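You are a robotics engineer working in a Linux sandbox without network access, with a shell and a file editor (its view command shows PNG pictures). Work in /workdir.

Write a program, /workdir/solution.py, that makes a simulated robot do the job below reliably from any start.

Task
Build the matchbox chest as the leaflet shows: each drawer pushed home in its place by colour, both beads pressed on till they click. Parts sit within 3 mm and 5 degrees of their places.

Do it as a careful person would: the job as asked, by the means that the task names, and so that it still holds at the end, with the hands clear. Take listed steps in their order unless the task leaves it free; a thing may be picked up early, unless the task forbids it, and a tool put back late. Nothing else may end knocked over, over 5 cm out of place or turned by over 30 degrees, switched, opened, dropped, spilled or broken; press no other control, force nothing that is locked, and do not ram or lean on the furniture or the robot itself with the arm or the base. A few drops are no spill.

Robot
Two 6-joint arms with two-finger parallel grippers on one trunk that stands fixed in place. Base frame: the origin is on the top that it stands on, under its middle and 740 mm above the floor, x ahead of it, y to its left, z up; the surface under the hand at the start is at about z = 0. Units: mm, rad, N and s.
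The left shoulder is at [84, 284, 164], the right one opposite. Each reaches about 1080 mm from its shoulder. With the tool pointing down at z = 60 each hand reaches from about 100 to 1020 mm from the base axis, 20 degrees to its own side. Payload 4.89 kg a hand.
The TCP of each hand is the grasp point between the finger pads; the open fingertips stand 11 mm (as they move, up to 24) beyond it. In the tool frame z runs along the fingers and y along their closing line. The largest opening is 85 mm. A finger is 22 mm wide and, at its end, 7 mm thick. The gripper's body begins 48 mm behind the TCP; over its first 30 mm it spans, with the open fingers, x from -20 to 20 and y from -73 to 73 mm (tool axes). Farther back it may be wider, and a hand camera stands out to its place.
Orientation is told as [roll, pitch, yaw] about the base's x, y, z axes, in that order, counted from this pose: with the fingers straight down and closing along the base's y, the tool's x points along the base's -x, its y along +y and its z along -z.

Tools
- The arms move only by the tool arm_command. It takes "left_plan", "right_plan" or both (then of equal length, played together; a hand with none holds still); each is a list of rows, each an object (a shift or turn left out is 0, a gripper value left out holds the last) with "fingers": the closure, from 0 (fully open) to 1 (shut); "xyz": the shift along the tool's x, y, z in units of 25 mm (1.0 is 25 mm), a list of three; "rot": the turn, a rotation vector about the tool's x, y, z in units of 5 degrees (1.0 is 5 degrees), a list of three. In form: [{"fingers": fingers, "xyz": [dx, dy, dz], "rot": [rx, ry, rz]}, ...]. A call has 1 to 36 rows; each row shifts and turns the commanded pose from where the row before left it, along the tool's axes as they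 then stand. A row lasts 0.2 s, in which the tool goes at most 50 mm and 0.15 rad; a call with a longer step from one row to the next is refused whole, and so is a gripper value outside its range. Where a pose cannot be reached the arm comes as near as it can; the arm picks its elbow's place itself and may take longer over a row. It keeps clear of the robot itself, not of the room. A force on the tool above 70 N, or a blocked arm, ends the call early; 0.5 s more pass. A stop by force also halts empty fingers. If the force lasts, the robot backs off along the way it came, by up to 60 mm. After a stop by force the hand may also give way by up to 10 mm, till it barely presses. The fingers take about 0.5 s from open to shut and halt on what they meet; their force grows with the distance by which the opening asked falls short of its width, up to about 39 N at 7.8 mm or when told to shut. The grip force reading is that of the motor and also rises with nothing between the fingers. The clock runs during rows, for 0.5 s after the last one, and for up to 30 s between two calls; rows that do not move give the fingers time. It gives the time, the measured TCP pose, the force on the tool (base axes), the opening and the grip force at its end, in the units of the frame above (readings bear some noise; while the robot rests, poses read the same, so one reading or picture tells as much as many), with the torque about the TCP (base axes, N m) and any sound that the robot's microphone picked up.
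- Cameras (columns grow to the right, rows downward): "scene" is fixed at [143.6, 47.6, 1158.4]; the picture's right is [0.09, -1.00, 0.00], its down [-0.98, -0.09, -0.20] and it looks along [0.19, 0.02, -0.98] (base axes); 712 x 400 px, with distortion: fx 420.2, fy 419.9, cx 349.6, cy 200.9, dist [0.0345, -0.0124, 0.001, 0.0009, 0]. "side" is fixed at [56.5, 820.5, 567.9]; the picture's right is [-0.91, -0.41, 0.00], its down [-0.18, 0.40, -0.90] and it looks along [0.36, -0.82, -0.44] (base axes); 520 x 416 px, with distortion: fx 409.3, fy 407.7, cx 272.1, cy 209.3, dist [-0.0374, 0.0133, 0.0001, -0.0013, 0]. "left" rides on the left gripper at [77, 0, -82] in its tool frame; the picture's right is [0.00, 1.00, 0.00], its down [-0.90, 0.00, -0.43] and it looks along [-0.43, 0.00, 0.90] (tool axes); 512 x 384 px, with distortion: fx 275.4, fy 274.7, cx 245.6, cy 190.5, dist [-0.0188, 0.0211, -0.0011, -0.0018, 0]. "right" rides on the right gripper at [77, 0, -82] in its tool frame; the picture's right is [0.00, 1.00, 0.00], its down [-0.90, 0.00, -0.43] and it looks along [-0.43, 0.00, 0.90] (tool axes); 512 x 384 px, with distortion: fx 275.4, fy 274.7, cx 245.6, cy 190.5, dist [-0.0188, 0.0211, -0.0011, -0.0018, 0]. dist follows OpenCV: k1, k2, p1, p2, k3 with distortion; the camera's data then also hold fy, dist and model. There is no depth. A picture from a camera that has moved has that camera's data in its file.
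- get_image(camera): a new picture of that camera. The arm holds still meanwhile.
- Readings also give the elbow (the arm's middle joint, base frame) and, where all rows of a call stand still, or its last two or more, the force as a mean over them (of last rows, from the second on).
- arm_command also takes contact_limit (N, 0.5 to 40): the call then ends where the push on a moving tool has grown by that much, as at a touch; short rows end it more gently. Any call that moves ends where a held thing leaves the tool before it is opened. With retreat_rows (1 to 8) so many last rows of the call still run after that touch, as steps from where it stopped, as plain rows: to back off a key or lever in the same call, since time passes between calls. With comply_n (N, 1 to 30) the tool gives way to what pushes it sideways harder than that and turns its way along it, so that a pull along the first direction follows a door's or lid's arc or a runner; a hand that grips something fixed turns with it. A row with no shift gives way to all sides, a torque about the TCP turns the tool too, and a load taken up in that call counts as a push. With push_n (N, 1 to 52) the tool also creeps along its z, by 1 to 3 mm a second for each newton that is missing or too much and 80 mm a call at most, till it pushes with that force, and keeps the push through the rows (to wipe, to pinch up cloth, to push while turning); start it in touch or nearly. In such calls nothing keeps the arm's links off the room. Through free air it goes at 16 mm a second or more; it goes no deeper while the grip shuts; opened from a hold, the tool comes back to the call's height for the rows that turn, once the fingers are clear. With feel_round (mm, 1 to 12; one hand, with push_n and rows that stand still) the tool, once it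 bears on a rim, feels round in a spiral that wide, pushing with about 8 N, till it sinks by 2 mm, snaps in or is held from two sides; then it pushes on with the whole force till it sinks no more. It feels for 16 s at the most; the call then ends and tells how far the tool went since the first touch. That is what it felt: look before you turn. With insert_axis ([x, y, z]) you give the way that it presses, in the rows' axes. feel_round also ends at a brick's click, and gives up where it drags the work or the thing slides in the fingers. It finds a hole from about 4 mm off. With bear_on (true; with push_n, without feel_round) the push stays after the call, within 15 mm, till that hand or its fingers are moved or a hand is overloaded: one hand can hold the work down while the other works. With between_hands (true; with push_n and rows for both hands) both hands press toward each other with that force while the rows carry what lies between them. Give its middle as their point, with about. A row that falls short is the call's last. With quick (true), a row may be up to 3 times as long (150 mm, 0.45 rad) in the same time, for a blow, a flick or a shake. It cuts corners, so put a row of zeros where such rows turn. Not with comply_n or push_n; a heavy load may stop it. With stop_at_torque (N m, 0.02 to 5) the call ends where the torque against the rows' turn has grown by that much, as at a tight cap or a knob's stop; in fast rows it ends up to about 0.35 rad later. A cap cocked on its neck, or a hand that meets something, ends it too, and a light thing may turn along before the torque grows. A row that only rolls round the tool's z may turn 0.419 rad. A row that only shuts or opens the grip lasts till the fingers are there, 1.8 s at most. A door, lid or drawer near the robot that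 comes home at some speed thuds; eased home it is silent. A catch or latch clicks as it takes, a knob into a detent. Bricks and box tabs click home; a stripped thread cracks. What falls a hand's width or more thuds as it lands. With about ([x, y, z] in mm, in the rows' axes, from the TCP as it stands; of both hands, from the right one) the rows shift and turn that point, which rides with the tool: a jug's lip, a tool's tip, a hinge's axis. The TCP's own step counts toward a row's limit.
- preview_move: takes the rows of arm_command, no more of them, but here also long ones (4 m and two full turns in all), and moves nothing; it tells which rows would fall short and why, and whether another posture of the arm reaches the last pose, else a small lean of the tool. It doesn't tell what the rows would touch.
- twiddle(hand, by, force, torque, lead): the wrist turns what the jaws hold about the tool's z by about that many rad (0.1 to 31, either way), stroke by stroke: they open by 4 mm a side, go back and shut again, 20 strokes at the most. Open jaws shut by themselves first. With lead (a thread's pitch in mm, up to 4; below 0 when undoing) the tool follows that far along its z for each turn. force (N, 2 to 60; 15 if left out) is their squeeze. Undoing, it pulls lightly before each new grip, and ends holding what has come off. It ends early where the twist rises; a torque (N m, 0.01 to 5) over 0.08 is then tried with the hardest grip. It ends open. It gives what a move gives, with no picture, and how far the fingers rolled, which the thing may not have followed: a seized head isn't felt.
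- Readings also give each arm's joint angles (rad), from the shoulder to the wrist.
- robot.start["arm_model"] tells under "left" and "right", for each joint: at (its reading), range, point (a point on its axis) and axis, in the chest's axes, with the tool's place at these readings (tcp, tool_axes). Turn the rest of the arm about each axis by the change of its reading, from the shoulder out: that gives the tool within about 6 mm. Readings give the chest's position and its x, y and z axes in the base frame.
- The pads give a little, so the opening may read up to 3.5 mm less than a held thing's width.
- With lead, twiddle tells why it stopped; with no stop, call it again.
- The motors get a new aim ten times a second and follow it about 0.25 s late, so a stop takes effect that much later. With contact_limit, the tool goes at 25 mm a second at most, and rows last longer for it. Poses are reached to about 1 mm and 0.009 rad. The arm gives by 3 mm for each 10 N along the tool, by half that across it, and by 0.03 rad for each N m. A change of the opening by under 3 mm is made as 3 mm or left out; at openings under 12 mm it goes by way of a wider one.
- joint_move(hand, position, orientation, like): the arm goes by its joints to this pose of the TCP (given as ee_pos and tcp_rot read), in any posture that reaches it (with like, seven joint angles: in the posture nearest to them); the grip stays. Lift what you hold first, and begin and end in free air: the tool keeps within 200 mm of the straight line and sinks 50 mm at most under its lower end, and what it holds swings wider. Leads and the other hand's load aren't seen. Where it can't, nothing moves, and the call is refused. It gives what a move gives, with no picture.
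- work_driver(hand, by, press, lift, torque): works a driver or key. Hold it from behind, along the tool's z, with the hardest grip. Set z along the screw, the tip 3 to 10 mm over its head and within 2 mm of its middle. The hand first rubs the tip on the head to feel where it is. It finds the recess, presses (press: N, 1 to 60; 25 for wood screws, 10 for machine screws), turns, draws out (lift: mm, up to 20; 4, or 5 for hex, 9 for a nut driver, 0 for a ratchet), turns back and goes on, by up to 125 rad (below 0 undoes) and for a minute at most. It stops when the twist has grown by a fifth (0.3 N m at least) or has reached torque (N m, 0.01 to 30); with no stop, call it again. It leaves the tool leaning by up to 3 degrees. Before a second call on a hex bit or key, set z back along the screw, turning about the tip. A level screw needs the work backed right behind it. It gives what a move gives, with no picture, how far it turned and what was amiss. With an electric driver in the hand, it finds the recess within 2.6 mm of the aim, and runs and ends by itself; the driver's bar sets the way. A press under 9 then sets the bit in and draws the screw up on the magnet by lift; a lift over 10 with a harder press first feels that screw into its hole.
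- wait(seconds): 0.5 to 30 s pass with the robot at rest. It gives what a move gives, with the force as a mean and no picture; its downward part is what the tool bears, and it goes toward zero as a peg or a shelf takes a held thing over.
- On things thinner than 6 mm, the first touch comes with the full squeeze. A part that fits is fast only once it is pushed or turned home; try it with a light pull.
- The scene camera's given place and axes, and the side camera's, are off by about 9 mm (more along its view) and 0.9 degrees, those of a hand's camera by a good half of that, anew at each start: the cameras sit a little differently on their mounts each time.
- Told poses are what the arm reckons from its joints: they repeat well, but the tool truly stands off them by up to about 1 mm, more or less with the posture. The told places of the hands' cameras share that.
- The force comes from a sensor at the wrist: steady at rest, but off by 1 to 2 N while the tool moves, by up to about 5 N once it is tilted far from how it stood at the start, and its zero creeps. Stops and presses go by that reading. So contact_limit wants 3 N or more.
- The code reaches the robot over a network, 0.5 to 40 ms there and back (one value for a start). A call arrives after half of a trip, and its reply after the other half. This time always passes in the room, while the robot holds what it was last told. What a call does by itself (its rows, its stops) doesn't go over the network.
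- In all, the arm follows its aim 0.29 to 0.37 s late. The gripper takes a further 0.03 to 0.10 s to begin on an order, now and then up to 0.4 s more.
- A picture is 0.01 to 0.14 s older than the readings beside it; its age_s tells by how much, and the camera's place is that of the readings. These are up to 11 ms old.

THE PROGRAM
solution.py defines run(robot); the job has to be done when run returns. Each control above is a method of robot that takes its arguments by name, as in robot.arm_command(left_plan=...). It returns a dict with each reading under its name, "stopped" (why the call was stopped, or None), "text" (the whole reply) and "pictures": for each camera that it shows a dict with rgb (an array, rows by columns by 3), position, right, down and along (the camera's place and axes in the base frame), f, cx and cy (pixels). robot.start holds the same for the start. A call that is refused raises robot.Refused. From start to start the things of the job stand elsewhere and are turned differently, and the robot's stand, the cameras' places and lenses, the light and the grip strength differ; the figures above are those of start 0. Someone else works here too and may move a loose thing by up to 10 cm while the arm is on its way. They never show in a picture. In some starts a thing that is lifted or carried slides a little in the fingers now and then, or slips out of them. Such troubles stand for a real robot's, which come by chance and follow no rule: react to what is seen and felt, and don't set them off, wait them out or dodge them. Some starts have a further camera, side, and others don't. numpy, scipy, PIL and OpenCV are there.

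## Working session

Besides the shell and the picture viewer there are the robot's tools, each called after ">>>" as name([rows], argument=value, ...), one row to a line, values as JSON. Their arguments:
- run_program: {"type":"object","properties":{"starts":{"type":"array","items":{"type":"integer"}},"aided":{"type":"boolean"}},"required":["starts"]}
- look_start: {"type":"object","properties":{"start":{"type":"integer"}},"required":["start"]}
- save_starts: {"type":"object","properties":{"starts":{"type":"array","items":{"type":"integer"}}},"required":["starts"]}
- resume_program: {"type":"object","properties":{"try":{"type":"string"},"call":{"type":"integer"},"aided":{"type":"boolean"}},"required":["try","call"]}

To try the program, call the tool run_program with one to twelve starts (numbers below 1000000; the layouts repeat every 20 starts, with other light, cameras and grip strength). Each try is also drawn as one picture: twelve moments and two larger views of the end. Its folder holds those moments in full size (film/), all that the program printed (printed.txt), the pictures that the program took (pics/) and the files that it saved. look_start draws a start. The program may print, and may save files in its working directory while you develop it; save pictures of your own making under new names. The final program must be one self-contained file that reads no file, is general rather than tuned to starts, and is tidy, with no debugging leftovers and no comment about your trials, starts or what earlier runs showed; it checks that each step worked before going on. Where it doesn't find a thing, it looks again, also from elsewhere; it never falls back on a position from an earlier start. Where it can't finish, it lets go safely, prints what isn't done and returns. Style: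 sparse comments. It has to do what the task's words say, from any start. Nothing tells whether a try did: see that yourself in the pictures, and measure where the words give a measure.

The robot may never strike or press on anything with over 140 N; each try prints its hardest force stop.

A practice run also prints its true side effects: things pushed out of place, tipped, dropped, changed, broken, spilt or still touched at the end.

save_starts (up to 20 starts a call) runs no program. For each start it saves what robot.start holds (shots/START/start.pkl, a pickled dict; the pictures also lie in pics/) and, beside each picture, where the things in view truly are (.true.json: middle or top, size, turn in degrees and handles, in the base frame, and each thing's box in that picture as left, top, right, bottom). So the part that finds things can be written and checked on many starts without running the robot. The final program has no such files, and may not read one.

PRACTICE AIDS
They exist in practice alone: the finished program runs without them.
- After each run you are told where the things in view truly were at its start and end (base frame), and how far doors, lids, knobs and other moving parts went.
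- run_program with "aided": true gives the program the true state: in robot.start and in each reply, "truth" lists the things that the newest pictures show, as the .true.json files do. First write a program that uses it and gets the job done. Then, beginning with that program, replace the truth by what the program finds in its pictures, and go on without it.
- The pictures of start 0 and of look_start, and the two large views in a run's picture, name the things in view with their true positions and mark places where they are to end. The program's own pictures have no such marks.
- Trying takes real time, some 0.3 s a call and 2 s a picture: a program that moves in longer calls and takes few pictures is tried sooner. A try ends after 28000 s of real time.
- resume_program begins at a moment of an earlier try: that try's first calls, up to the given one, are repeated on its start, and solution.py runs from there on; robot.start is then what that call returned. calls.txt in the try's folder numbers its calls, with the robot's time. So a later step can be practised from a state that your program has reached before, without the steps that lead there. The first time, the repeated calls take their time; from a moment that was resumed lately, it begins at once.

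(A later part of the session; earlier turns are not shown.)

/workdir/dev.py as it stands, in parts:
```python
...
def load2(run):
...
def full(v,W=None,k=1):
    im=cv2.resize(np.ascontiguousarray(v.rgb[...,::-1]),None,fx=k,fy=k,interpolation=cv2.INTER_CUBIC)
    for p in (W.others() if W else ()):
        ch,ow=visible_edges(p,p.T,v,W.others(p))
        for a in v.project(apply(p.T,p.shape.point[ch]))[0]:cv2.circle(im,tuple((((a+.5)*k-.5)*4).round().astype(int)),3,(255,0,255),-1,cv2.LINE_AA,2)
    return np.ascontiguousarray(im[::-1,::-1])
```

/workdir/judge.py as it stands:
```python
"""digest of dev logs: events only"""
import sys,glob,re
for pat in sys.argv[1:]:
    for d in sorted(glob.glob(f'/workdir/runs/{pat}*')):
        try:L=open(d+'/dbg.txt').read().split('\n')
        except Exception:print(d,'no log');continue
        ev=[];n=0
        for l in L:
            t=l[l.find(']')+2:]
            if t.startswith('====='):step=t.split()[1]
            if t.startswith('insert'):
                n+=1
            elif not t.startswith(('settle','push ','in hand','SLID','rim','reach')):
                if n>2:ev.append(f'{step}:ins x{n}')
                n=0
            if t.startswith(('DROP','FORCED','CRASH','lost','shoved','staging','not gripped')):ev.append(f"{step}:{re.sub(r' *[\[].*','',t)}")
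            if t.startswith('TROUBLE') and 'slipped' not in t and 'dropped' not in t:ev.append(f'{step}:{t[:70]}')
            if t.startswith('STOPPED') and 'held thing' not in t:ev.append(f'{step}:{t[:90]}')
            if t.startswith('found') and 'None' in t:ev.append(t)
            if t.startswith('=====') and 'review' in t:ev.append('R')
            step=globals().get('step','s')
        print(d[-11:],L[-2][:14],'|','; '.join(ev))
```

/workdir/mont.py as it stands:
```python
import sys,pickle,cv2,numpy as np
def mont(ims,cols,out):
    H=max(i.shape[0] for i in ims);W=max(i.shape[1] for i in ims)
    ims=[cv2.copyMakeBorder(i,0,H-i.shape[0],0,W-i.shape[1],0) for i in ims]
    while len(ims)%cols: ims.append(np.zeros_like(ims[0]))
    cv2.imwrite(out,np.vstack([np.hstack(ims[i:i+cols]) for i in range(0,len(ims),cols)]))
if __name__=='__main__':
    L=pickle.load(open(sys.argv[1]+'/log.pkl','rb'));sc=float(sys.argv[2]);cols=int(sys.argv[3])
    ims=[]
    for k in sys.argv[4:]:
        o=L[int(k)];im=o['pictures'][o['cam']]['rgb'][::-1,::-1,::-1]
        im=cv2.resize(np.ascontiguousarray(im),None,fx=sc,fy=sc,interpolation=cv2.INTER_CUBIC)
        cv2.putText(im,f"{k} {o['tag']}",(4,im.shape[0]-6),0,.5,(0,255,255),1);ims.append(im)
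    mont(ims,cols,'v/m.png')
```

>>> run_program(starts=[0,3,9,12,13,14,15,17])

```text
start 0: the program ran to its end; ended at 651 s after 472 calls; force stops 0; side effects: none; picture: runs/039_start0/film.png
truly, at the start (base frame, mm): chest storey middle [483.0, 49.0, 26.0], turned 107.0 degrees; matchbox drawer middle [464.0, -279.0, 22.0], turned -56.0 degrees; matchbox drawer middle [439.0, -362.0, 22.0], turned -90.0 degrees; chest storey middle [376.0, 75.0, 26.0], turned -90.0 degrees; matchbox drawer middle [390.0, -463.0, 22.0], turned -170.0 degrees; matchbox drawer middle [326.0, -284.0, 22.0], turned -147.0 degrees; chest storey middle [240.0, 102.0, 26.0], turned -75.0 degrees; matchbox drawer middle [314.0, -362.0, 22.0], turned -90.0 degrees; matchbox drawer middle [286.0, -448.0, 22.0], turned 144.0 degrees; chest top middle [462.0, 228.0, 17.0], turned -23.0 degrees; crest middle [284.0, 225.0, 33.0], turned -90.0 degrees; corner bead middle [254.0, -15.0, 20.0], turned -165.0 degrees; corner bead middle [195.0, -88.0, 8.0], turned -40.0 degrees; chest kit leaflet middle [642.0, -137.0, 133.0], turned -91.0 degrees; chest plinth middle [389.0, -120.0, 68.0], turned -90.0 degrees; chest kit board middle [374.0, -120.0, 11.0], turned -90.0 degrees
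truly, at the end (base frame, mm): chest storey middle [423.0, 81.0, 26.0], turned -90.0 degrees; matchbox drawer middle [464.0, -279.0, 22.0], turned -56.0 degrees; matchbox drawer middle [439.0, -362.0, 22.0], turned -90.0 degrees; chest storey middle [484.0, -129.0, 26.0], turned 78.0 degrees; matchbox drawer middle [390.0, -463.0, 22.0], turned -170.0 degrees; matchbox drawer middle [326.0, -284.0, 22.0], turned -147.0 degrees; chest storey middle [293.0, 90.0, 26.0], turned -90.0 degrees; matchbox drawer middle [314.0, -362.0, 22.0], turned -90.0 degrees; matchbox drawer middle [286.0, -448.0, 22.0], turned 144.0 degrees; chest top middle [462.0, 228.0, 17.0], turned -23.0 degrees; crest middle [284.0, 225.0, 33.0], turned -90.0 degrees; corner bead middle [254.0, -15.0, 20.0], turned -165.0 degrees; corner bead middle [195.0, -88.0, 8.0], turned -40.0 degrees; beech block middle [284.0, -695.0, 14.0], turned -90.0 degrees; stain bottle middle [164.0, -682.0, 39.0], turned -90.0 degrees; wax brush middle [169.0, -762.0, 45.0], turned -90.0 degrees
storey 1: the storey was dropped
storey 1: the left arm was stopped in row 2 (left hand): the force on the tool changed by as much as was asked; the commanded pose now lies on the row's line, as far along as the tool got
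storey 1: the left arm was stopped in row 3 (left hand): the force on the tool changed by as much as was asked; the commanded pose now lies on the row's line, as far along as the tool got
storey 1: the right arm was stopped in row 3 (right hand): the force on the tool changed by as much as was asked; the commanded pose now lies on the row's line, as far along as the tool got
Not done: storey 1, storey 2, storey 3, top, left bead, right bead, crest, blue drawer of storey 1, green drawer of storey 1, red drawer of storey 2, blue drawer of storey 2, green drawer of storey 3, red drawer of storey 3.

start 3: the program ran to its end; ended at 875 s after 687 calls; force stops 0; side effects: none; picture: runs/039_start3/film.png
truly, at the start (base frame, mm): chest storey middle [474.0, 75.0, 26.0], turned -90.0 degrees; matchbox drawer middle [422.0, -270.0, 22.0], turned -113.0 degrees; matchbox drawer middle [467.0, -378.0, 22.0], turned -172.0 degrees; chest storey middle [351.0, 59.0, 26.0], turned 163.0 degrees; matchbox drawer middle [376.0, -529.0, 22.0], turned 149.0 degrees; matchbox drawer middle [288.0, -234.0, 22.0], turned 14.0 degrees; chest storey middle [190.0, 107.0, 22.0], turned -152.0 degrees; matchbox drawer middle [314.0, -362.0, 22.0], turned -90.0 degrees; matchbox drawer middle [293.0, -490.0, 22.0], turned 2.0 degrees; chest top middle [421.0, 283.0, 17.0], turned 65.0 degrees; crest middle [284.0, 225.0, 33.0], turned -90.0 degrees; corner bead middle [187.0, -93.0, 8.0], turned 94.0 degrees; corner bead middle [244.0, -174.0, 20.0], turned -4.0 degrees; chest kit leaflet middle [639.0, -120.0, 133.0], turned -90.0 degrees; chest plinth middle [389.0, -120.0, 68.0], turned -90.0 degrees; chest kit board middle [374.0, -120.0, 11.0],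 turned -90.0 degrees
truly, at the end (base frame, mm): chest storey middle [453.0, 80.0, 26.0], turned -90.0 degrees; matchbox drawer middle [422.0, -270.0, 22.0], turned -113.0 degrees; matchbox drawer middle [467.0, -378.0, 22.0], turned -172.0 degrees; chest storey middle [294.0, -126.0, 26.0], turned -90.0 degrees; matchbox drawer middle [376.0, -529.0, 22.0], turned 149.0 degrees; matchbox drawer middle [288.0, -234.0, 22.0], turned 14.0 degrees; chest storey middle [391.0, -121.0, 41.0], turned -90.0 degrees; matchbox drawer middle [314.0, -362.0, 22.0], turned -90.0 degrees; matchbox drawer middle [293.0, -490.0, 22.0], turned 2.0 degrees; chest top middle [421.0, 283.0, 17.0], turned 65.0 degrees; crest middle [284.0, 225.0, 33.0], turned -90.0 degrees; corner bead middle [187.0, -93.0, 8.0], turned 94.0 degrees; corner bead middle [244.0, -174.0, 20.0], turned -4.0 degrees; beech block middle [284.0, -695.0, 14.0], turned -90.0 degrees; stain bottle middle [164.0, -682.0, 39.0], turned -90.0 degrees
storey 2: the storey was dropped
storey 2: the storey doesn't go in
storey 2: the storey is out of reach
Not done: storey 2, storey 3, top, left bead, right bead, crest, blue drawer of storey 1, green drawer of storey 1, red drawer of storey 2, blue drawer of storey 2, green drawer of storey 3, red drawer of storey 3.

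start 9: the program ran to its end; ended at 614 s after 485 calls; force stops 0; side effects: none; picture: runs/039_start9/film.png
truly, at the start (base frame, mm): chest storey middle [474.0, 75.0, 26.0], turned -90.0 degrees; matchbox drawer middle [487.0, -274.0, 22.0], turned 169.0 degrees; matchbox drawer middle [451.0, -397.0, 22.0], turned -72.0 degrees; chest storey middle [376.0, 75.0, 26.0], turned -90.0 degrees; matchbox drawer middle [435.0, -520.0, 22.0], turned -54.0 degrees; matchbox drawer middle [280.0, -237.0, 22.0], turned -27.0 degrees; chest storey middle [174.0, 66.0, 20.0], turned -5.0 degrees; matchbox drawer middle [319.0, -414.0, 22.0], turned -143.0 degrees; matchbox drawer middle [319.0, -506.0, 22.0], turned -106.0 degrees; chest top middle [361.0, 259.0, 17.0], turned 99.0 degrees; crest middle [284.0, 225.0, 33.0], turned -90.0 degrees; corner bead middle [239.0, -148.0, 20.0], turned 78.0 degrees; corner bead middle [214.0, -217.0, 8.0], turned -128.0 degrees; chest kit leaflet middle [644.0, -106.0, 133.0], turned -88.0 degrees; chest plinth middle [389.0, -120.0, 68.0], turned -90.0 degrees; chest kit board middle [374.0, -120.0, 11.0], turned -90.0 degrees
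truly, at the end (base frame, mm): chest storey middle [390.0, -120.0, 92.0], turned -90.0 degrees; matchbox drawer middle [487.0, -274.0, 22.0], turned 169.0 degrees; matchbox drawer middle [451.0, -397.0, 22.0], turned -72.0 degrees; chest storey middle [390.0, -120.0, 38.0], turned -90.0 degrees; matchbox drawer middle [435.0, -520.0, 22.0], turned -54.0 degrees; matchbox drawer middle [280.0, -237.0, 22.0], turned -27.0 degrees; chest storey middle [390.0, -120.0, 65.0], turned -90.0 degrees; matchbox drawer middle [319.0, -414.0, 22.0], turned -143.0 degrees; matchbox drawer middle [319.0, -506.0, 22.0], turned -106.0 degrees; chest top middle [390.0, -121.0, 110.0], turned -90.0 degrees; crest middle [284.0, 225.0, 33.0], turned -90.0 degrees; corner bead middle [239.0, -148.0, 20.0], turned 78.0 degrees; corner bead middle [214.0, -217.0, 8.0], turned -128.0 degrees; beech block middle [284.0, -695.0, 14.0], turned -90.0 degrees; stain bottle middle [164.0, -682.0, 39.0], turned -90.0 degrees; oil bottle middle [97.0, -762.0, 36.0], turned -90.0 degrees
storey 3: the storey was dropped
top: the top was dropped
Not done: left bead, right bead, crest, blue drawer of storey 1, green drawer of storey 1, red drawer of storey 2, blue drawer of storey 2, green drawer of storey 3, red drawer of storey 3.

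start 12: the program ran to its end; ended at 481 s after 362 calls; force stops 0; side effects: none; picture: runs/039_start12/film.png
truly, at the start (base frame, mm): chest storey middle [423.0, -27.0, 26.0], turned -91.0 degrees; matchbox drawer middle [390.0, -260.0, 22.0], turned 12.0 degrees; matchbox drawer middle [389.0, -362.0, 22.0], turned -90.0 degrees; chest storey middle [326.0, 75.0, 26.0], turned -90.0 degrees; matchbox drawer middle [425.0, -497.0, 22.0], turned 43.0 degrees; matchbox drawer middle [249.0, -245.0, 22.0], turned -127.0 degrees; chest storey middle [148.0, 117.0, 22.0], turned -133.0 degrees; matchbox drawer middle [269.0, -340.0, 22.0], turned 176.0 degrees; matchbox drawer middle [272.0, -529.0, 22.0], turned 89.0 degrees; chest top middle [342.0, 261.0, 17.0], turned -47.0 degrees; crest middle [234.0, 225.0, 33.0], turned -90.0 degrees; corner bead middle [142.0, -45.0, 9.0], turned -2.0 degrees; corner bead middle [130.0, -168.0, 8.0], turned 149.0 degrees; chest kit leaflet middle [589.0, -120.0, 133.0], turned -90.0 degrees; chest plinth middle [339.0, -120.0, 68.0], turned -90.0 degrees; chest kit board middle [324.0, -120.0, 11.0], turned -90.0 degrees
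truly, at the end (base frame, mm): chest storey middle [340.0, -121.0, 92.0], turned -90.0 degrees; matchbox drawer middle [390.0, -260.0, 22.0], turned 12.0 degrees; matchbox drawer middle [389.0, -362.0, 22.0], turned -90.0 degrees; chest storey middle [340.0, -121.0, 38.0], turned -90.0 degrees; matchbox drawer middle [425.0, -497.0, 22.0], turned 43.0 degrees; matchbox drawer middle [249.0, -245.0, 22.0], turned -127.0 degrees; chest storey middle [340.0, -121.0, 65.0], turned -90.0 degrees; matchbox drawer middle [269.0, -340.0, 22.0], turned 176.0 degrees; matchbox drawer middle [272.0, -529.0, 22.0], turned 89.0 degrees; chest top middle [340.0, -121.0, 110.0], turned -90.0 degrees; crest middle [234.0, 225.0, 33.0], turned -90.0 degrees; corner bead middle [142.0, -45.0, 9.0], turned -2.0 degrees; corner bead middle [130.0, -168.0, 8.0], turned 149.0 degrees; beech block middle [234.0, -695.0, 14.0], turned -90.0 degrees; stain bottle middle [114.0, -682.0, 39.0], turned -90.0 degrees; wax brush middle [119.0, -762.0, 45.0], turned -90.0 degrees
storey 2: the storey was dropped
top: the top was dropped
Not done: left bead, right bead, crest, blue drawer of storey 1, green drawer of storey 1, red drawer of storey 2, blue drawer of storey 2, green drawer of storey 3, red drawer of storey 3.

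start 13: the program ran to its end; ended at 627 s after 453 calls; force stops 0; side effects: none; picture: runs/039_start13/film.png
truly, at the start (base frame, mm): chest storey middle [474.0, 75.0, 26.0], turned -90.0 degrees; matchbox drawer middle [396.0, -294.0, 22.0], turned -96.0 degrees; matchbox drawer middle [439.0, -362.0, 22.0], turned -90.0 degrees; chest storey middle [376.0, 75.0, 26.0], turned -90.0 degrees; matchbox drawer middle [468.0, -503.0, 22.0], turned 18.0 degrees; matchbox drawer middle [301.0, -286.0, 22.0], turned 123.0 degrees; chest storey middle [212.0, 62.0, 24.0], turned 149.0 degrees; matchbox drawer middle [314.0, -362.0, 22.0], turned -90.0 degrees; matchbox drawer middle [303.0, -493.0, 22.0], turned -97.0 degrees; chest top middle [497.0, 288.0, 17.0], turned -75.0 degrees; crest middle [284.0, 225.0, 33.0], turned -90.0 degrees; corner bead middle [237.0, -232.0, 20.0], turned -5.0 degrees; chest kit leaflet middle [642.0, -146.0, 133.0], turned -91.0 degrees; chest plinth middle [389.0, -120.0, 68.0], turned -90.0 degrees; chest kit board middle [374.0, -120.0, 11.0], turned -90.0 degrees
truly, at the end (base frame, mm): chest storey middle [390.0, -121.0, 38.0], turned -90.0 degrees; matchbox drawer middle [396.0, -294.0, 22.0], turned -96.0 degrees; matchbox drawer middle [439.0, -362.0, 22.0], turned -90.0 degrees; chest storey middle [389.0, -121.0, 92.0], turned -90.0 degrees; matchbox drawer middle [468.0, -503.0, 22.0], turned 18.0 degrees; matchbox drawer middle [301.0, -286.0, 22.0], turned 123.0 degrees; chest storey middle [389.0, -121.0, 65.0], turned -90.0 degrees; matchbox drawer middle [314.0, -362.0, 22.0], turned -90.0 degrees; matchbox drawer middle [303.0, -493.0, 22.0], turned -97.0 degrees; chest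 top middle [390.0, -121.0, 110.0], turned -90.0 degrees; crest middle [284.0, 225.0, 33.0], turned -90.0 degrees; corner bead middle [183.0, -166.0, 8.0], turned 15.0 degrees; corner bead middle [237.0, -232.0, 20.0], turned -5.0 degrees; beech block middle [284.0, -695.0, 14.0], turned -90.0 degrees; stain bottle middle [164.0, -682.0, 39.0], turned -90.0 degrees; burnisher middle [89.0, -682.0, 39.0], turned -90.0 degrees
storey 1: the storey slipped out of the fingers
storey 3: the storey was dropped
top: the top was dropped
Not done: left bead, right bead, crest, blue drawer of storey 1, green drawer of storey 1, red drawer of storey 2, blue drawer of storey 2, green drawer of storey 3, red drawer of storey 3.

start 14: the program ran to its end; ended at 519 s after 397 calls; force stops 0; side effects: none; picture: runs/039_start14/film.png
truly, at the start (base frame, mm): chest storey middle [494.0, 36.0, 26.0], turned 89.0 degrees; matchbox drawer middle [471.0, -291.0, 22.0], turned 105.0 degrees; matchbox drawer middle [439.0, -362.0, 22.0], turned -90.0 degrees; chest storey middle [402.0, 72.0, 26.0], turned -84.0 degrees; matchbox drawer middle [439.0, -454.0, 22.0], turned -90.0 degrees; matchbox drawer middle [290.0, -223.0, 22.0], turned -90.0 degrees; chest storey middle [217.0, 8.0, 25.0], turned 179.0 degrees; matchbox drawer middle [309.0, -334.0, 22.0], turned 92.0 degrees; matchbox drawer middle [250.0, -493.0, 22.0], turned 9.0 degrees; chest top middle [382.0, 237.0, 17.0], turned -123.0 degrees; crest middle [284.0, 225.0, 33.0], turned -90.0 degrees; corner bead middle [183.0, -122.0, 8.0], turned 134.0 degrees; corner bead middle [182.0, -198.0, 8.0], turned -53.0 degrees; chest kit leaflet middle [639.0, -123.0, 133.0], turned -89.0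 degrees; chest plinth middle [389.0, -120.0, 68.0], turned -90.0 degrees; chest kit board middle [374.0, -120.0, 11.0], turned -90.0 degrees
truly, at the end (base frame, mm): chest storey middle [388.0, -121.0, 65.0], turned -90.0 degrees; matchbox drawer middle [471.0, -291.0, 22.0], turned 105.0 degrees; matchbox drawer middle [439.0, -362.0, 22.0], turned -90.0 degrees; chest storey middle [388.0, -121.0, 38.0], turned -90.0 degrees; matchbox drawer middle [439.0, -454.0, 22.0], turned -90.0 degrees; matchbox drawer middle [290.0, -223.0, 22.0], turned -90.0 degrees; chest storey middle [388.0, -121.0, 92.0], turned -90.0 degrees; matchbox drawer middle [309.0, -334.0, 22.0], turned 92.0 degrees; matchbox drawer middle [250.0, -493.0, 22.0], turned 9.0 degrees; chest top middle [389.0, -121.0, 110.0], turned -90.0 degrees; crest middle [284.0, 225.0, 33.0], turned -90.0 degrees; corner bead middle [183.0, -122.0, 8.0], turned 134.0 degrees; corner bead middle [182.0, -198.0, 8.0], turned -53.0 degrees; beech block middle [284.0, -695.0, 14.0], turned -90.0 degrees; stain bottle middle [164.0, -682.0, 39.0], turned -90.0 degrees; wax brush middle [169.0, -762.0, 45.0], turned -90.0 degrees
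storey 1: the storey slipped out of the fingers
top: the top was dropped
Not done: left bead, right bead, crest, blue drawer of storey 1, green drawer of storey 1, red drawer of storey 2, blue drawer of storey 2, green drawer of storey 3, red drawer of storey 3.

start 15: the program ran to its end; ended at 429 s after 296 calls; force stops 0; side effects: none; picture: runs/039_start15/film.png
truly, at the start (base frame, mm): chest storey middle [474.0, 75.0, 26.0], turned -90.0 degrees; matchbox drawer middle [473.0, -210.0, 22.0], turned -155.0 degrees; matchbox drawer middle [414.0, -349.0, 22.0], turned 169.0 degrees; chest storey middle [376.0, 75.0, 26.0], turned -90.0 degrees; matchbox drawer middle [439.0, -454.0, 22.0], turned -90.0 degrees; matchbox drawer middle [326.0, -257.0, 22.0], turned 13.0 degrees; chest storey middle [190.0, 220.0, 14.0], turned 89.0 degrees; matchbox drawer middle [280.0, -373.0, 22.0], turned -145.0 degrees; matchbox drawer middle [325.0, -493.0, 22.0], turned -141.0 degrees; chest top middle [378.0, 260.0, 17.0], turned -34.0 degrees; crest middle [284.0, 225.0, 33.0], turned -90.0 degrees; corner bead middle [229.0, -76.0, 20.0], turned 24.0 degrees; corner bead middle [197.0, -173.0, 8.0], turned 40.0 degrees; chest kit leaflet middle [643.0, -181.0, 133.0], turned -92.0 degrees; chest plinth middle [389.0, -120.0, 68.0], turned -90.0 degrees; chest kit board middle [374.0, -120.0, 11.0], turned -90.0 degrees
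truly, at the end (base frame, mm): chest storey middle [464.0, -112.0, 30.0], turned -91.0 degrees; matchbox drawer middle [473.0, -210.0, 22.0], turned -155.0 degrees; matchbox drawer middle [414.0, -349.0, 22.0], turned 169.0 degrees; chest storey middle [390.0, -120.0, 38.0], turned -90.0 degrees; matchbox drawer middle [439.0, -454.0, 22.0], turned -90.0 degrees; matchbox drawer middle [326.0, -257.0, 22.0], turned 13.0 degrees; chest storey middle [390.0, -120.0, 65.0], turned -90.0 degrees; matchbox drawer middle [280.0, -373.0, 22.0], turned -145.0 degrees; matchbox drawer middle [325.0, -493.0, 22.0], turned -141.0 degrees; chest top middle [378.0, 260.0, 17.0], turned -34.0 degrees; crest middle [284.0, 225.0, 33.0], turned -90.0 degrees; corner bead middle [229.0, -76.0, 20.0], turned 24.0 degrees; corner bead middle [197.0, -173.0, 8.0], turned 40.0 degrees; beech block middle [284.0, -695.0, 14.0], turned -90.0 degrees; stain bottle middle [164.0, -682.0, 39.0], turned -90.0 degrees; wax brush middle [169.0, -762.0, 45.0], turned -90.0 degrees
storey 2: the storey was dropped
storey 3: the storey is out of reach
Not done: storey 3, top, left bead, right bead, crest, blue drawer of storey 1, green drawer of storey 1, red drawer of storey 2, blue drawer of storey 2, green drawer of storey 3, red drawer of storey 3.

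start 17: the program ran to its end; ended at 523 s after 389 calls; force stops 0; side effects: none; picture: runs/039_start17/film.png
truly, at the start (base frame, mm): chest storey middle [474.0, 125.0, 26.0], turned -90.0 degrees; matchbox drawer middle [384.0, -194.0, 22.0], turned 114.0 degrees; matchbox drawer middle [402.0, -305.0, 22.0], turned 54.0 degrees; chest storey middle [384.0, 123.0, 26.0], turned 86.0 degrees; matchbox drawer middle [395.0, -430.0, 22.0], turned -13.0 degrees; matchbox drawer middle [277.0, -175.0, 22.0], turned 176.0 degrees; chest storey middle [228.0, 77.0, 26.0], turned -67.0 degrees; matchbox drawer middle [233.0, -266.0, 22.0], turned -36.0 degrees; matchbox drawer middle [289.0, -402.0, 22.0], turned 111.0 degrees; chest top middle [450.0, 363.0, 14.0], turned -163.0 degrees; crest middle [284.0, 275.0, 33.0], turned -90.0 degrees; corner bead middle [201.0, -19.0, 8.0], turned -68.0 degrees; corner bead middle [200.0, -91.0, 8.0], turned 65.0 degrees; chest kit leaflet middle [646.0, -26.0, 133.0], turned -89.0 degrees; chest plinth middle [389.0, -70.0, 68.0], turned -90.0 degrees; chest kit board middle [374.0, -70.0, 11.0], turned -90.0 degrees
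truly, at the end (base frame, mm): chest storey middle [389.0, -70.0, 92.0], turned -90.0 degrees; matchbox drawer middle [384.0, -194.0, 22.0], turned 114.0 degrees; matchbox drawer middle [402.0, -305.0, 22.0], turned 54.0 degrees; chest storey middle [390.0, -70.0, 65.0], turned -90.0 degrees; matchbox drawer middle [395.0, -430.0, 22.0], turned -13.0 degrees; matchbox drawer middle [277.0, -175.0, 22.0], turned 176.0 degrees; chest storey middle [389.0, -70.0, 38.0], turned -90.0 degrees; matchbox drawer middle [233.0, -266.0, 22.0], turned -36.0 degrees; matchbox drawer middle [289.0, -402.0, 22.0], turned 111.0 degrees; chest top middle [389.0, -70.0, 110.0], turned -90.0 degrees; crest middle [284.0, 275.0, 33.0], turned -90.0 degrees; corner bead middle [201.0, -19.0, 8.0], turned -68.0 degrees; corner bead middle [200.0, -91.0, 8.0], turned 65.0 degrees; beech block middle [284.0, -645.0, 14.0], turned -90.0 degrees; stain bottle middle [164.0, -632.0, 39.0], turned -90.0 degrees; wax brush middle [169.0, -712.0, 45.0], turned -90.0 degrees
storey 1: the storey was dropped
top: the top was dropped
Not done: left bead, right bead, crest, blue drawer of storey 1, green drawer of storey 1, red drawer of storey 2, blue drawer of storey 2, green drawer of storey 3, red drawer of storey 3.
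```

```bash
cd /workdir && python3 judge.py 039; grep -n "grain\|FORCED\|DROP\|staging\|TROUBLE\|shoved\|found again\|examined" runs/039_start0/dbg.txt | cut -c1-200
```

```text
/039_start0 [472 651s p107 | 0:FORCED DROP storey; 0:TROUBLE the left arm was stopped in row 2 (left hand): the force on th; 0:ins x6; 0:TROUBLE the left arm was stopped in row 3 (left hand): the force on th; 0:lost storey; 0:TROUBLE the right arm was stopped in row 3 (right hand): the force on ; 0:lost storey; 0:TROUBLE the left arm was stopped in row 3 (left hand): the force on th; 0:TROUBLE the left arm was stopped in row 3 (left hand): the force on th; 0:TROUBLE the left arm was stopped in row 3 (left hand): the force on th
039_start12 [362 481s p88] | 1:FORCED DROP storey; 3:FORCED DROP top
039_start13 [453 627s p107 | 0:DROP storey; 0:lost storey; 2:FORCED DROP storey; 2:ins x4; 3:FORCED DROP top
039_start14 [397 519s p85] | 0:DROP storey; 0:ins x4; 2:ins x3; 3:FORCED DROP top
039_start15 [296 429s p73] | 1:FORCED DROP storey; 2:TROUBLE the storey is out of reach; 2:TROUBLE the storey is out of reach; 2:TROUBLE the storey is out of reach; 2:TROUBLE the storey is out of reach
039_start17 [389 523s p91] | 0:FORCED DROP storey; 1:ins x4; 3:FORCED DROP top
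/039_start3 [687 875s p99] | 1:FORCED DROP storey; 1:shoved storey; 1:lost storey; 1:ins x15; 1:TROUBLE the storey doesn't go in; 1:ins x15; 1:TROUBLE the storey doesn't go in; 1:TROUBLE the storey is out of reach; 1:ins x15; 1:TROUBLE the storey doesn't go in; 1:ins x15; 1:TROUBLE the storey doesn't go in
/039_start9 [485 614s p97] | 2:FORCED DROP storey; 3:FORCED DROP top; 3:staging top left; 3:staging top left
35:[106 140s p32] examined storey [240.5 101.4  25.6] y-75 t0 0.97 2
44:[128 165s p36] FORCED DROP storey [380.6 -28.9 154.6] y-90 t0 12 14
45:[128 165s p36] TROUBLE the storey was dropped
58:[152 194s p43] found again storey [364.2   4.6  52.2] y-82 t12
60:[164 218s p47] grain [(0.87), (0.0)]
61:[164 218s p47] examined storey [364.4   4.7  52.1] y-82 t12 0.89 4
72:[179 237s p49] TROUBLE the left arm was stopped in row 2 (left hand): the force on the tool changed by as much as was asked; the commanded pose now lies on the row's line, as far along as the tool 
76:[196 261s p52] examined storey [376.2  74.8  25.9] y-90 t0 0.91 2
98:[246 318s p58] TROUBLE the left arm was stopped in row 3 (left hand): the force on the tool changed by as much as was asked; the commanded pose now lies on the row's line, as far along as the tool 
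100:[264 351s p62] examined storey [ 391.1 -120.1  145.5] y-90 t0 0.1 4
103:[276 370s p66] found again storey [468.8 -90.7  25.6] y87 t0
105:[282 382s p68] examined storey [469.1 -90.7  25.6] y87 t0 0.83 2
115:[307 415s p73] TROUBLE the right arm was stopped in row 3 (right hand): the force on the tool changed by as much as was asked; the commanded pose now lies on the row's line, as far along as the to
117:[323 444s p77] examined storey [ 394.2 -120.7  145.1] y-91 t0 0.1 4
120:[336 464s p81] found again storey [ 483.2 -129.7   25.6] y78 t0
122:[344 481s p83] examined storey [483.6  48.7  25.8] y107 t0 0.9 2
131:[369 516s p88] TROUBLE the left arm was stopped in row 3 (left hand): the force on the tool changed by as much as was asked; the commanded pose now lies on the row's line, as far along as the tool
135:[386 539s p91] examined storey [424.   80.2  25.6] y-90 t0 0.94 2
144:[411 566s p96] TROUBLE the left arm was stopped in row 3 (left hand): the force on the tool changed by as much as was asked; the commanded pose now lies on the row's line, as far along as the tool
148:[435 605s p101] grain [(0.86), (0.0)]
149:[435 605s p101] examined storey [264.8  79.3  25.6] y-90 t0 0.95 4
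158:[460 636s p106] TROUBLE the left arm was stopped in row 3 (left hand): the force on the tool changed by as much as was asked; the commanded pose now lies on the row's line, as far along as the too
```

View /workdir/runs/039_start0/film.png

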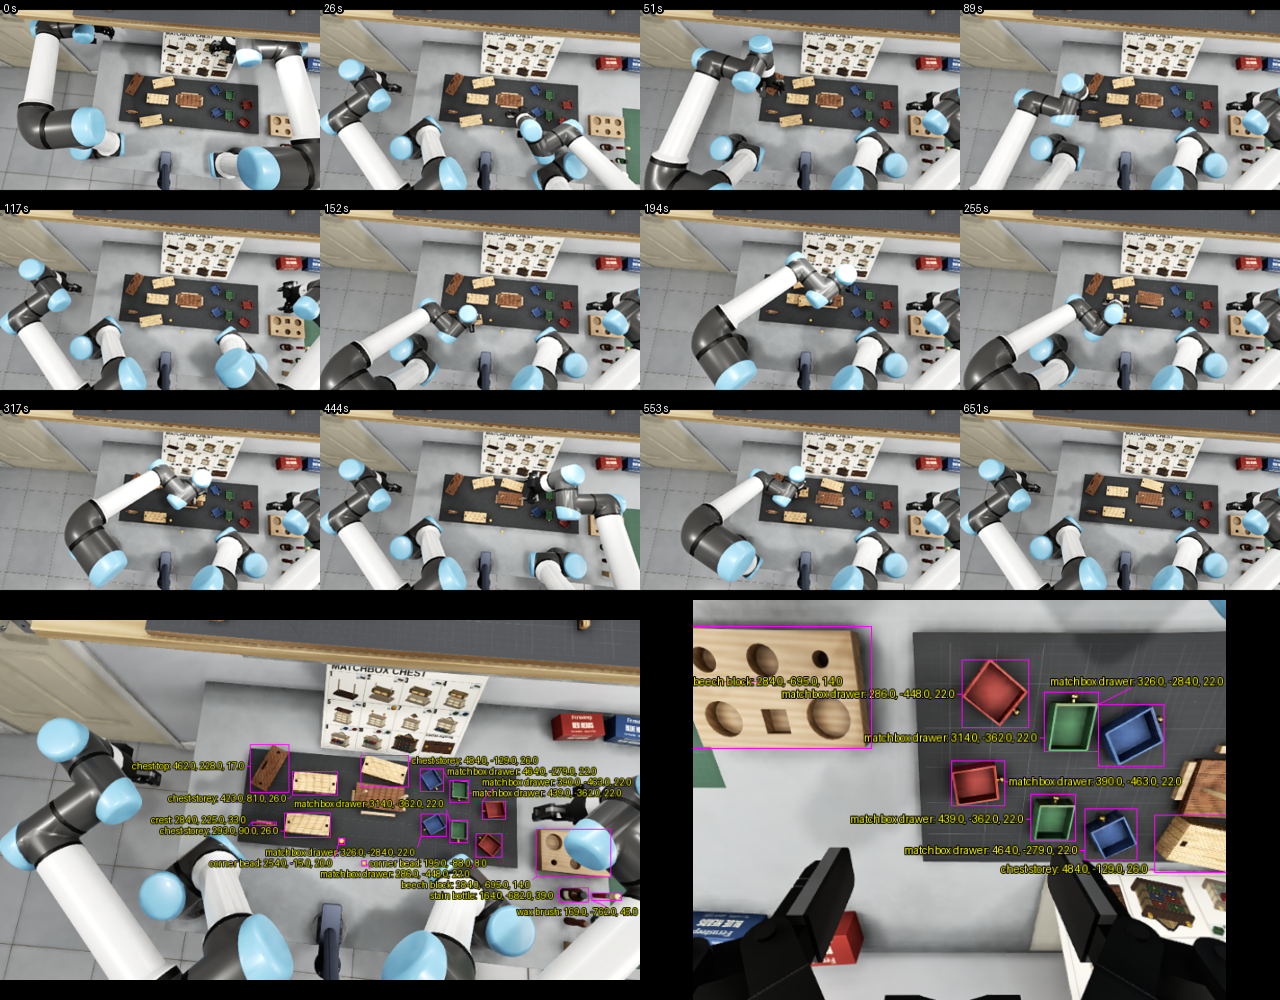

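```bash
cd /workdir && sed -n 35,100p runs/039_start0/dbg.txt | cut -c1-190; cat dev.py | head -80
```

```text
[106 140s p32] examined storey [240.5 101.4  25.6] y-75 t0 0.97 2
[108 140s p32] plan left cost 0.0 72 [-75.   0.   0.] [-90.  -0.  -0.]
[117 148s p35] chest [ 389.42 -120.48   12.32] -0.22 0.62
[117 148s p35] support [ 0.03  0.   -0.  ] -0.19 0.64
[120 152s p36] hover storey [0.07 0.33 0.1 ] [0.35 0.07] 0.93
[123 157s p36] down [ 0.05 -0.35  0.14] [-0.3 -0.7  0.8]
[125 160s p36] grab storey 58 58.0
[126 161s p36] lift [ 0.  0. 36.]
[128 165s p36] HEARD heard: thud
[128 165s p36] FORCED DROP storey [380.6 -28.9 154.6] y-90 t0 12 14
[128 165s p36] TROUBLE the storey was dropped
[139 174s p39] chest [ 389.73 -121.42   11.46] -0.12 0.26
[139 174s p39] support [-0.   -0.02  0.  ] -0.11 0.47
[139 174s p39] verify storey 0.0 [-0.51 -0.41 -4.82] 1.7 0.16
[152 194s p43] best storey [(0.24), (-0.09)]
[152 194s p43] best storey [(0.27), (0.23)]
[152 194s p43] best storey [(0.22), (-0.06)]
[152 194s p43] best storey [(0.2), (-0.08)]
[152 194s p43] best storey [(0.2), (-0.02)]
[152 194s p43] best storey [(0.18), (0.18), (0.02), (0.02)]
[152 194s p43] best storey [(0.02), (0.02), (0.02), (0.02)]
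[152 194s p43] best storey [(0.24), (0.22), (-0.01), (-0.03)]
[152 194s p43] best storey [(0.74), (0.69)]
[152 194s p43] found again storey [364.2   4.6  52.2] y-82 t12
[164 218s p47] best storey [(0.89), (0.63), (0.54), (0.51)]
[164 218s p47] grain [(0.87), (0.0)]
[164 218s p47] examined storey [364.4   4.7  52.1] y-82 t12 0.89 4
[166 218s p47] plan left cost 0.0 72 [-82. -12.   1.] [-90.  -0.   0.]
[166 218s p47] chest [ 389.72 -121.47   11.85] -0.11 0.62
[166 218s p47] support [ 0. -0.  0.] -0.11 0.62
[169 225s p48] hover storey [0.06 0.03 0.1 ] [0.12 0.08] 0.74
[172 230s p48] down [0.14 0.28 0.45] [-0.7 -0.6  0.5]
[174 232s p48] grab storey 58 58.0
[175 234s p48] lift [ -0. -20.  98.]
[178 236s p49] in hand nominal storey 0.04
[178 236s p49] in hand SLID storey 0 5 [ 0.18 -0.16 -0.27] [-17.58   0.02  -0.07] 0.74
[178 236s p49] in hand SLID storey -24 10 [ 0.14 -0.1   0.49] [-1.935e+01 -1.000e-02 -1.400e-01] 0.88
[179 237s p49] TROUBLE the left arm was stopped in row 2 (left hand): the force on the tool changed by as much as was asked; the commanded pose now lies on the row's line, as far along as th
[185 242s p50] in hand nominal storey 0.19
[185 242s p50] in hand SLID storey 0 2 [ 0.26 -0.8   1.03] [-11.69   0.03  -0.09] 0.72
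[196 261s p52] best storey [(0.91), (0.55)]
[196 261s p52] examined storey [376.2  74.8  25.9] y-90 t0 0.91 2
[198 261s p52] plan left cost 0.0 72 [-90.   0.  -0.] [-90.  -0.   0.]
[207 269s p55] chest [ 391.5  -121.57   11.79] 1.46 0.15
[210 272s p56] hover storey [-0.18 -0.12  0.02] [0.21 0.04] 0.97
[213 277s p56] down [ 0.47 -0.21 -0.36] [-0.2 -0.5  0.5]
[215 280s p56] grab storey 58 58.0
[216 282s p56] lift [ 0. -0. 35.]
[219 285s p57] in hand nominal storey 0.82
[221 288s p57] settle 0 [-0.   0.1  2.6] 0.55
[222 289s p57] insert storey (0, 0) left 107.5 short 0 [-2.000e-02  3.000e-02  1.075e+02] [-0.2 -1.   2. ]
[225 293s p57] settle 0 [-0.2  0.1  2.7] 0.31
[226 294s p57] insert storey (1, 0) left 107.7 short 0 [  1.28   0.23 107.7 ] [-1.  -1.   2.3]
[229 298s p57] settle 0 [0.2 0.1 2.5] 0.22
[230 299s p57] insert storey (-1, 0) left 107.5 short 0 [ -1.19  -0.11 107.5 ] [ 0.2 -0.8  2.3]
[233 303s p57] settle 0 [-0.1 -0.3  2.8] 0.24
[234 304s p57] insert storey (0, 1) left 107.9 short 0 [1.000e-02 9.300e-01 1.079e+02] [-0.1 -0.9  1.6]
[237 308s p57] settle 0 [0.3 0.3 2.5] 0.21
[238 309s p57] insert storey (0, -1) left 107.5 short 0 [  0.32  -1.14 107.5 ] [-0.5 -1.   1.5]
[240 310s p58] in hand nominal storey 0.28
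[240 310s p58] in hand SLID storey 0 2 [-0.02 -0.61  0.29] [ 3.12 -0.02 -0.27] 0.84
[242 313s p58] settle 0 [0.4 0.  3. ] 0.5
[243 314s p58] insert storey (0, 0) left 107.92 short 0 [ -0.23  -0.29 107.92] [-0.2 -0.6  1.9]
[246 318s p58] TROUBLE the left arm was stopped in row 3 (left hand): the force on the tool changed by as much as was asked; the commanded pose now lies on the row's line, as far along as th
[264 351s p62] best storey [(0.1), (0.07)]
[264 351s p62] examined storey [ 391.1 -120.1  145.5] y-90 t0 0.1 4
import pickle,glob,os,sys,time
exec(''.join(open(f'/workdir/src/{n}.py').read() for n in ('a_geo','b_parts','c_vision','d_world','e_arm','f_grips','g_task')))
def dbg(*a):pass
from mont import mont
SH={'storey':(STOREY,'wood'),'top':(TOP,'brown'),'crest':(CREST,'warm'),'bead':(BEAD,'yellow'),'drawer':(DRAWER,None),'plinth':(PLINTH,'brown')}
def load(run,recal=False):
    L=pickle.load(open(run+'/log.pkl','rb'));cams={n:Camera() for n in('left','right')};V=[]
    for o in L:
        v=View(o['pictures'][o['cam']],cams[o['cam']],o['T'],o['opening']);v.tag=o['tag'];v.side=o['cam'];v.thing=o.get('thing');V.append(v)
    f=run+'/cal2.pkl'
    if recal or not os.path.exists(f):
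        out={}
        for n,c in cams.items():
            pts=calibrate(c,[v for v in V if v.side==n and v.tag=='cal']);out[n]=(c.correction,c.cast,pts)
        pickle.dump(out,open(f,'wb'))
    out=pickle.load(open(f,'rb'))
    for n,c in cams.items():c.correction,c.cast,c.cloud=out[n]
    return V,cams
def truth_part(t,V):
    k=t['name'].split()[-1];sh,col=SH[k];c=(sh.corners.min(0)+sh.corners.max(0))/2
    T=shift(*t['centre'])@turn('z',t['yaw']+90)@shift(*-c)
    p=Part(k,sh,col);p.T=T;p.tilt=t['tilt']
    if col is None:
        sc={c:sum(float(sample(v.signal(c),v.project(p.middle[None,None])[0])[0,0]) for v in V) for c in('red','green','blue')};p.colour=max(sc,key=sc.get)
    return p
def draw(p,T,v,others=(),k=3,pad=14,size=None,reach=1):
    ch,ow=visible_edges(p,T,v,others);px=v.project(apply(T,p.shape.corners))[0]
    lo=np.maximum(px.min(0)-pad,0).astype(int);hi=np.minimum(px.max(0)+pad,[511,383]).astype(int)
    if size:k=size/max(hi-lo)
    im=cv2.resize(np.ascontiguousarray(v.rgb[lo[1]:hi[1],lo[0]:hi[0],::-1]),None,fx=k,fy=k,interpolation=cv2.INTER_CUBIC)
    if len(ch):
        off,con,g=measure_edges(p,T,v,ch,ow,reach);q=v.project(apply(T,p.shape.point[ch]))[0]
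        for a,o,c in zip(q,off,con):
            cv2.circle(im,tuple((((a-lo+.5)*k-.5)*4).round().astype(int)),5,(255,0,255) if c<.15 else (0,255,0) if abs(o)<.7 else (0,0,255),-1,cv2.LINE_AA,2)
    return np.ascontiguousarray(im[::-1,::-1])
RUNS=sorted(glob.glob('/workdir/runs/00[89]*'))
def rect(v,T,o,ex,ey,ru,rv,k=6,grid=10,gain=1):
    u,w=np.meshgrid(np.arange(ru[0],ru[1],1/k),np.arange(rv[0],rv[1],1/k))
    P=apply(T,np.array(o,float)+u[...,None]*np.array(ex,float)+w[...,None]*np.array(ey,float))
    im=cv2.remap(v.rgb[...,::-1].copy(),v.project(P)[0].astype(np.float32),None,cv2.INTER_CUBIC)
    im=np.clip(im*float(gain),0,255).astype(np.uint8)
    for a in range(int(np.ceil(ru[0]/grid))*grid,int(ru[1]),grid):
        x=int(round((a-ru[0])*k));cv2.putText(im,str(a),(x-8,10),0,.35,(255,255,0),1)
        for b in range(int(np.ceil(rv[0]/grid))*grid,int(rv[1]),grid):
            cv2.drawMarker(im,(x,int(round((b-rv[0])*k))),(255,255,0),cv2.MARKER_CROSS,4,1)
    for b in range(int(np.ceil(rv[0]/grid))*grid,int(rv[1]),grid):cv2.putText(im,str(b),(0,int((b-rv[0])*k)+3),0,.35,(255,255,0),1)
    return im
def load2(run):
    run=sorted(glob.glob(f'/workdir/runs/{run}*'))[0] if not run.startswith('/') else run
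    D=pickle.load(open(run+'/log.pkl','rb'));cams={}
    for n,(c,k) in D['cams'].items():cams[n]=Camera();cams[n].correction,cams[n].cast=c,k
    V=[]
    for o in D['log']:
        p=dict(o['pic']);p['rgb']=cv2.imdecode(p['rgb'],1)
        v=View(p,cams[o['cam']],o['T'],o['opening']);v.o=o;v.side=o['cam'];V.append(v)
    return V,cams
def world_at(v):
    W=World()
    for q,(T,pl) in zip([W.plinth]+W.loose,v.o['parts']):q.T,q.placed=T,pl
    if W.plinth.T is not None:W.lay_out(np.zeros((0,3)))
    return W
def full(v,W=None,k=1):
    im=cv2.resize(np.ascontiguousarray(v.rgb[...,::-1]),None,fx=k,fy=k,interpolation=cv2.INTER_CUBIC)
    for p in (W.others() if W else ()):
        ch,ow=visible_edges(p,p.T,v,W.others(p))
        for a in v.project(apply(p.T,p.shape.point[ch]))[0]:cv2.circle(im,tuple((((a+.5)*k-.5)*4).round().astype(int)),3,(255,0,255),-1,cv2.LINE_AA,2)
    return np.ascontiguousarray(im[::-1,::-1])
```

```bash
cd /workdir && grep -n "grain\|FORCED\|DROP\|staging\|TROUBLE\|shoved\|found again\|examined\|plan\|hover\|in hand\|chest\|verify\|=====" runs/039_start3/dbg.txt | cut -c1-180 | head -90
```

```text
33:[98 116s p30] ===== 0 storey 1
35:[106 139s p32] examined storey [190.5 106.3  21.9] y-152 t7 0.88 2
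36:[108 139s p32] plan left cost 0.0 72 [-152.   -6.    4.] [-90.  -0.  -1.]
37:[117 150s p35] chest [ 389.   -120.2    11.61] -0.17 0.6
39:[120 154s p36] hover storey [-0.28 -0.01 -0.13] [0.31 0.11] 0.92
43:[129 167s p37] in hand nominal storey 0.8
46:[144 186s p40] chest [ 388.93 -120.61   11.98] -0.35 0.59
48:[144 186s p40] verify storey 0.0 [ 0.01 -0.23 -0.05] 0.2 0.81
49:[144 186s p40] ===== 1 storey 2
51:[150 196s p42] examined storey [351.   58.7  25.6] y163 t0 0.84 2
52:[152 196s p42] plan left cost 0.0 72 [163.  -0.   0.] [-90.  -0.   0.]
53:[152 196s p42] chest [ 388.93 -120.61   11.98] -0.35 0.59
55:[156 205s p43] hover storey [ 0.01 -0.04  0.18] [0.18 0.13] 0.97
59:[164 220s p43] FORCED DROP storey [ 389.  -120.1  155.7] y-90 t0 25 27
60:[164 220s p43] TROUBLE the storey was dropped
61:[175 228s p46] chest [ 387.36 -120.01   11.75] -0.78 0.14
62:[175 228s p46] verify storey 0.0 [ 0.8   0.05 -3.26] 2.0 0.13
70:[189 252s p50] found again storey [ 373.8 -125.3   86. ] y88 t96
72:[201 276s p54] grain [(0.54), (0.01)]
73:[201 276s p54] examined storey [ 373.6 -125.5   86. ] y-92 t84 0.79 4
74:[211 294s p54] shoved storey [ 373.6 -125.5   86. ] y-92 t84 [ 1. -0. -0.] 0 0 ((1.4671775196432721), (2.297928552743566), (106.4971737223172))
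77:[224 314s p58] found again storey [ 294.  -126.8   25.4] y90 t0
79:[232 329s p60] examined storey [473.8  75.   25.5] y-90 t1 0.87 2
80:[234 329s p60] plan left cost 0.0 72 [-90.  -0.  -1.] [-90.   0.   0.]
81:[234 329s p60] chest [ 387.79 -119.9     9.93] -0.35 0.14
82:[237 333s p61] hover storey [ 0.24 -0.09  0.28] [0.37 0.08] 0.94
86:[246 345s p62] in hand nominal storey 0.68
97:[269 372s p63] in hand nominal storey 0.68
108:[294 401s p64] in hand nominal storey 0.68
119:[318 430s p64] TROUBLE the storey doesn't go in
120:[324 435s p65] in hand nominal storey 0.05
121:[324 435s p65] in hand SLID storey 0 2 [-0.19 -0.07 -5.55] [-0.17  0.01 -0.07] 0.85
123:[335 452s p67] examined storey [453.6  80.9  25.4] y-90 t0 0.85 2
124:[337 452s p67] plan left cost 0.0 72 [-90.   0.  -0.] [-90.   0.   0.]
125:[346 461s p70] chest [ 389.96 -120.87   13.57] -0.19 0.28
127:[349 464s p71] hover storey [ 0.11 -0.11  0.36] [0.39 0.13] 0.95
131:[358 476s p72] in hand nominal storey 0.7
142:[391 515s p73] in hand nominal storey 0.72
153:[414 542s p74] in hand nominal storey 0.68
164:[436 569s p74] TROUBLE the storey doesn't go in
165:[442 574s p75] in hand nominal storey 0.72
168:[461 606s p79] grain [(0.05), (0.0)]
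169:[461 606s p79] examined storey [ 294.3 -126.8   25.5] y-80 t180 0.92 4
170:[465 614s p79] TROUBLE the storey is out of reach
172:[472 626s p81] examined storey [452.5  80.1  25.5] y-90 t0 0.84 2
173:[474 626s p81] plan left cost 0.0 72 [-90.  -0.  -0.] [-90.  -0.  -0.]
174:[483 634s p84] chest [ 390.37 -120.67   13.91] -0.09 0.27
176:[486 638s p85] hover storey [ 0.19 -0.14  0.22] [0.32 0.08] 0.95
180:[495 650s p86] in hand nominal storey 0.67
191:[518 676s p87] in hand nominal storey 0.68
202:[543 705s p88] in hand nominal storey 0.66
213:[569 737s p88] TROUBLE the storey doesn't go in
214:[575 742s p89] in hand nominal storey 0.75
216:[586 759s p91] examined storey [453.3  79.8  25.5] y-90 t1 0.85 2
217:[588 759s p91] plan left cost 0.0 72 [-90.   0.  -1.] [-90.   0.  -0.]
218:[597 768s p94] chest [ 391.11 -120.78   14.11] 0.12 0.25
220:[600 771s p95] hover storey [ 0.44 -0.2   0.34] [0.59 0.14] 0.96
224:[609 783s p96] in hand nominal storey 0.72
235:[630 807s p97] in hand nominal storey 0.81
246:[655 836s p98] in hand nominal storey 0.71
257:[675 860s p98] TROUBLE the storey doesn't go in
258:[681 865s p99] in hand nominal storey 0.77
```

```bash
cd /workdir && cat mont.py && cat > t60.py <<'E'
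from dev import *
import sys
run=sys.argv[1];idx=[int(a) for a in sys.argv[2].split(',')]
V,c=load2(run)
ims=[]
for i in idx:
    im=full(V[i],None);cv2.putText(im,str(i),(5,20),0,.7,(0,255,255),2);ims.append(im)
n=3
while len(ims)%n:ims.append(ims[0]*0)
cv2.imwrite('v/m.png',np.vstack([np.hstack(ims[i:i+n]) for i in range(0,len(ims),n)]))
E
python3 t60.py 039_start0 36,38,43,44,45,47,48,52,54
```

```text
import sys,pickle,cv2,numpy as np
def mont(ims,cols,out):
    H=max(i.shape[0] for i in ims);W=max(i.shape[1] for i in ims)
    ims=[cv2.copyMakeBorder(i,0,H-i.shape[0],0,W-i.shape[1],0) for i in ims]
    while len(ims)%cols: ims.append(np.zeros_like(ims[0]))
    cv2.imwrite(out,np.vstack([np.hstack(ims[i:i+cols]) for i in range(0,len(ims),cols)]))
if __name__=='__main__':
    L=pickle.load(open(sys.argv[1]+'/log.pkl','rb'));sc=float(sys.argv[2]);cols=int(sys.argv[3])
    ims=[]
    for k in sys.argv[4:]:
        o=L[int(k)];im=o['pictures'][o['cam']]['rgb'][::-1,::-1,::-1]
        im=cv2.resize(np.ascontiguousarray(im),None,fx=sc,fy=sc,interpolation=cv2.INTER_CUBIC)
        cv2.putText(im,f"{k} {o['tag']}",(4,im.shape[0]-6),0,.5,(0,255,255),1);ims.append(im)
    mont(ims,cols,'v/m.png')
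```

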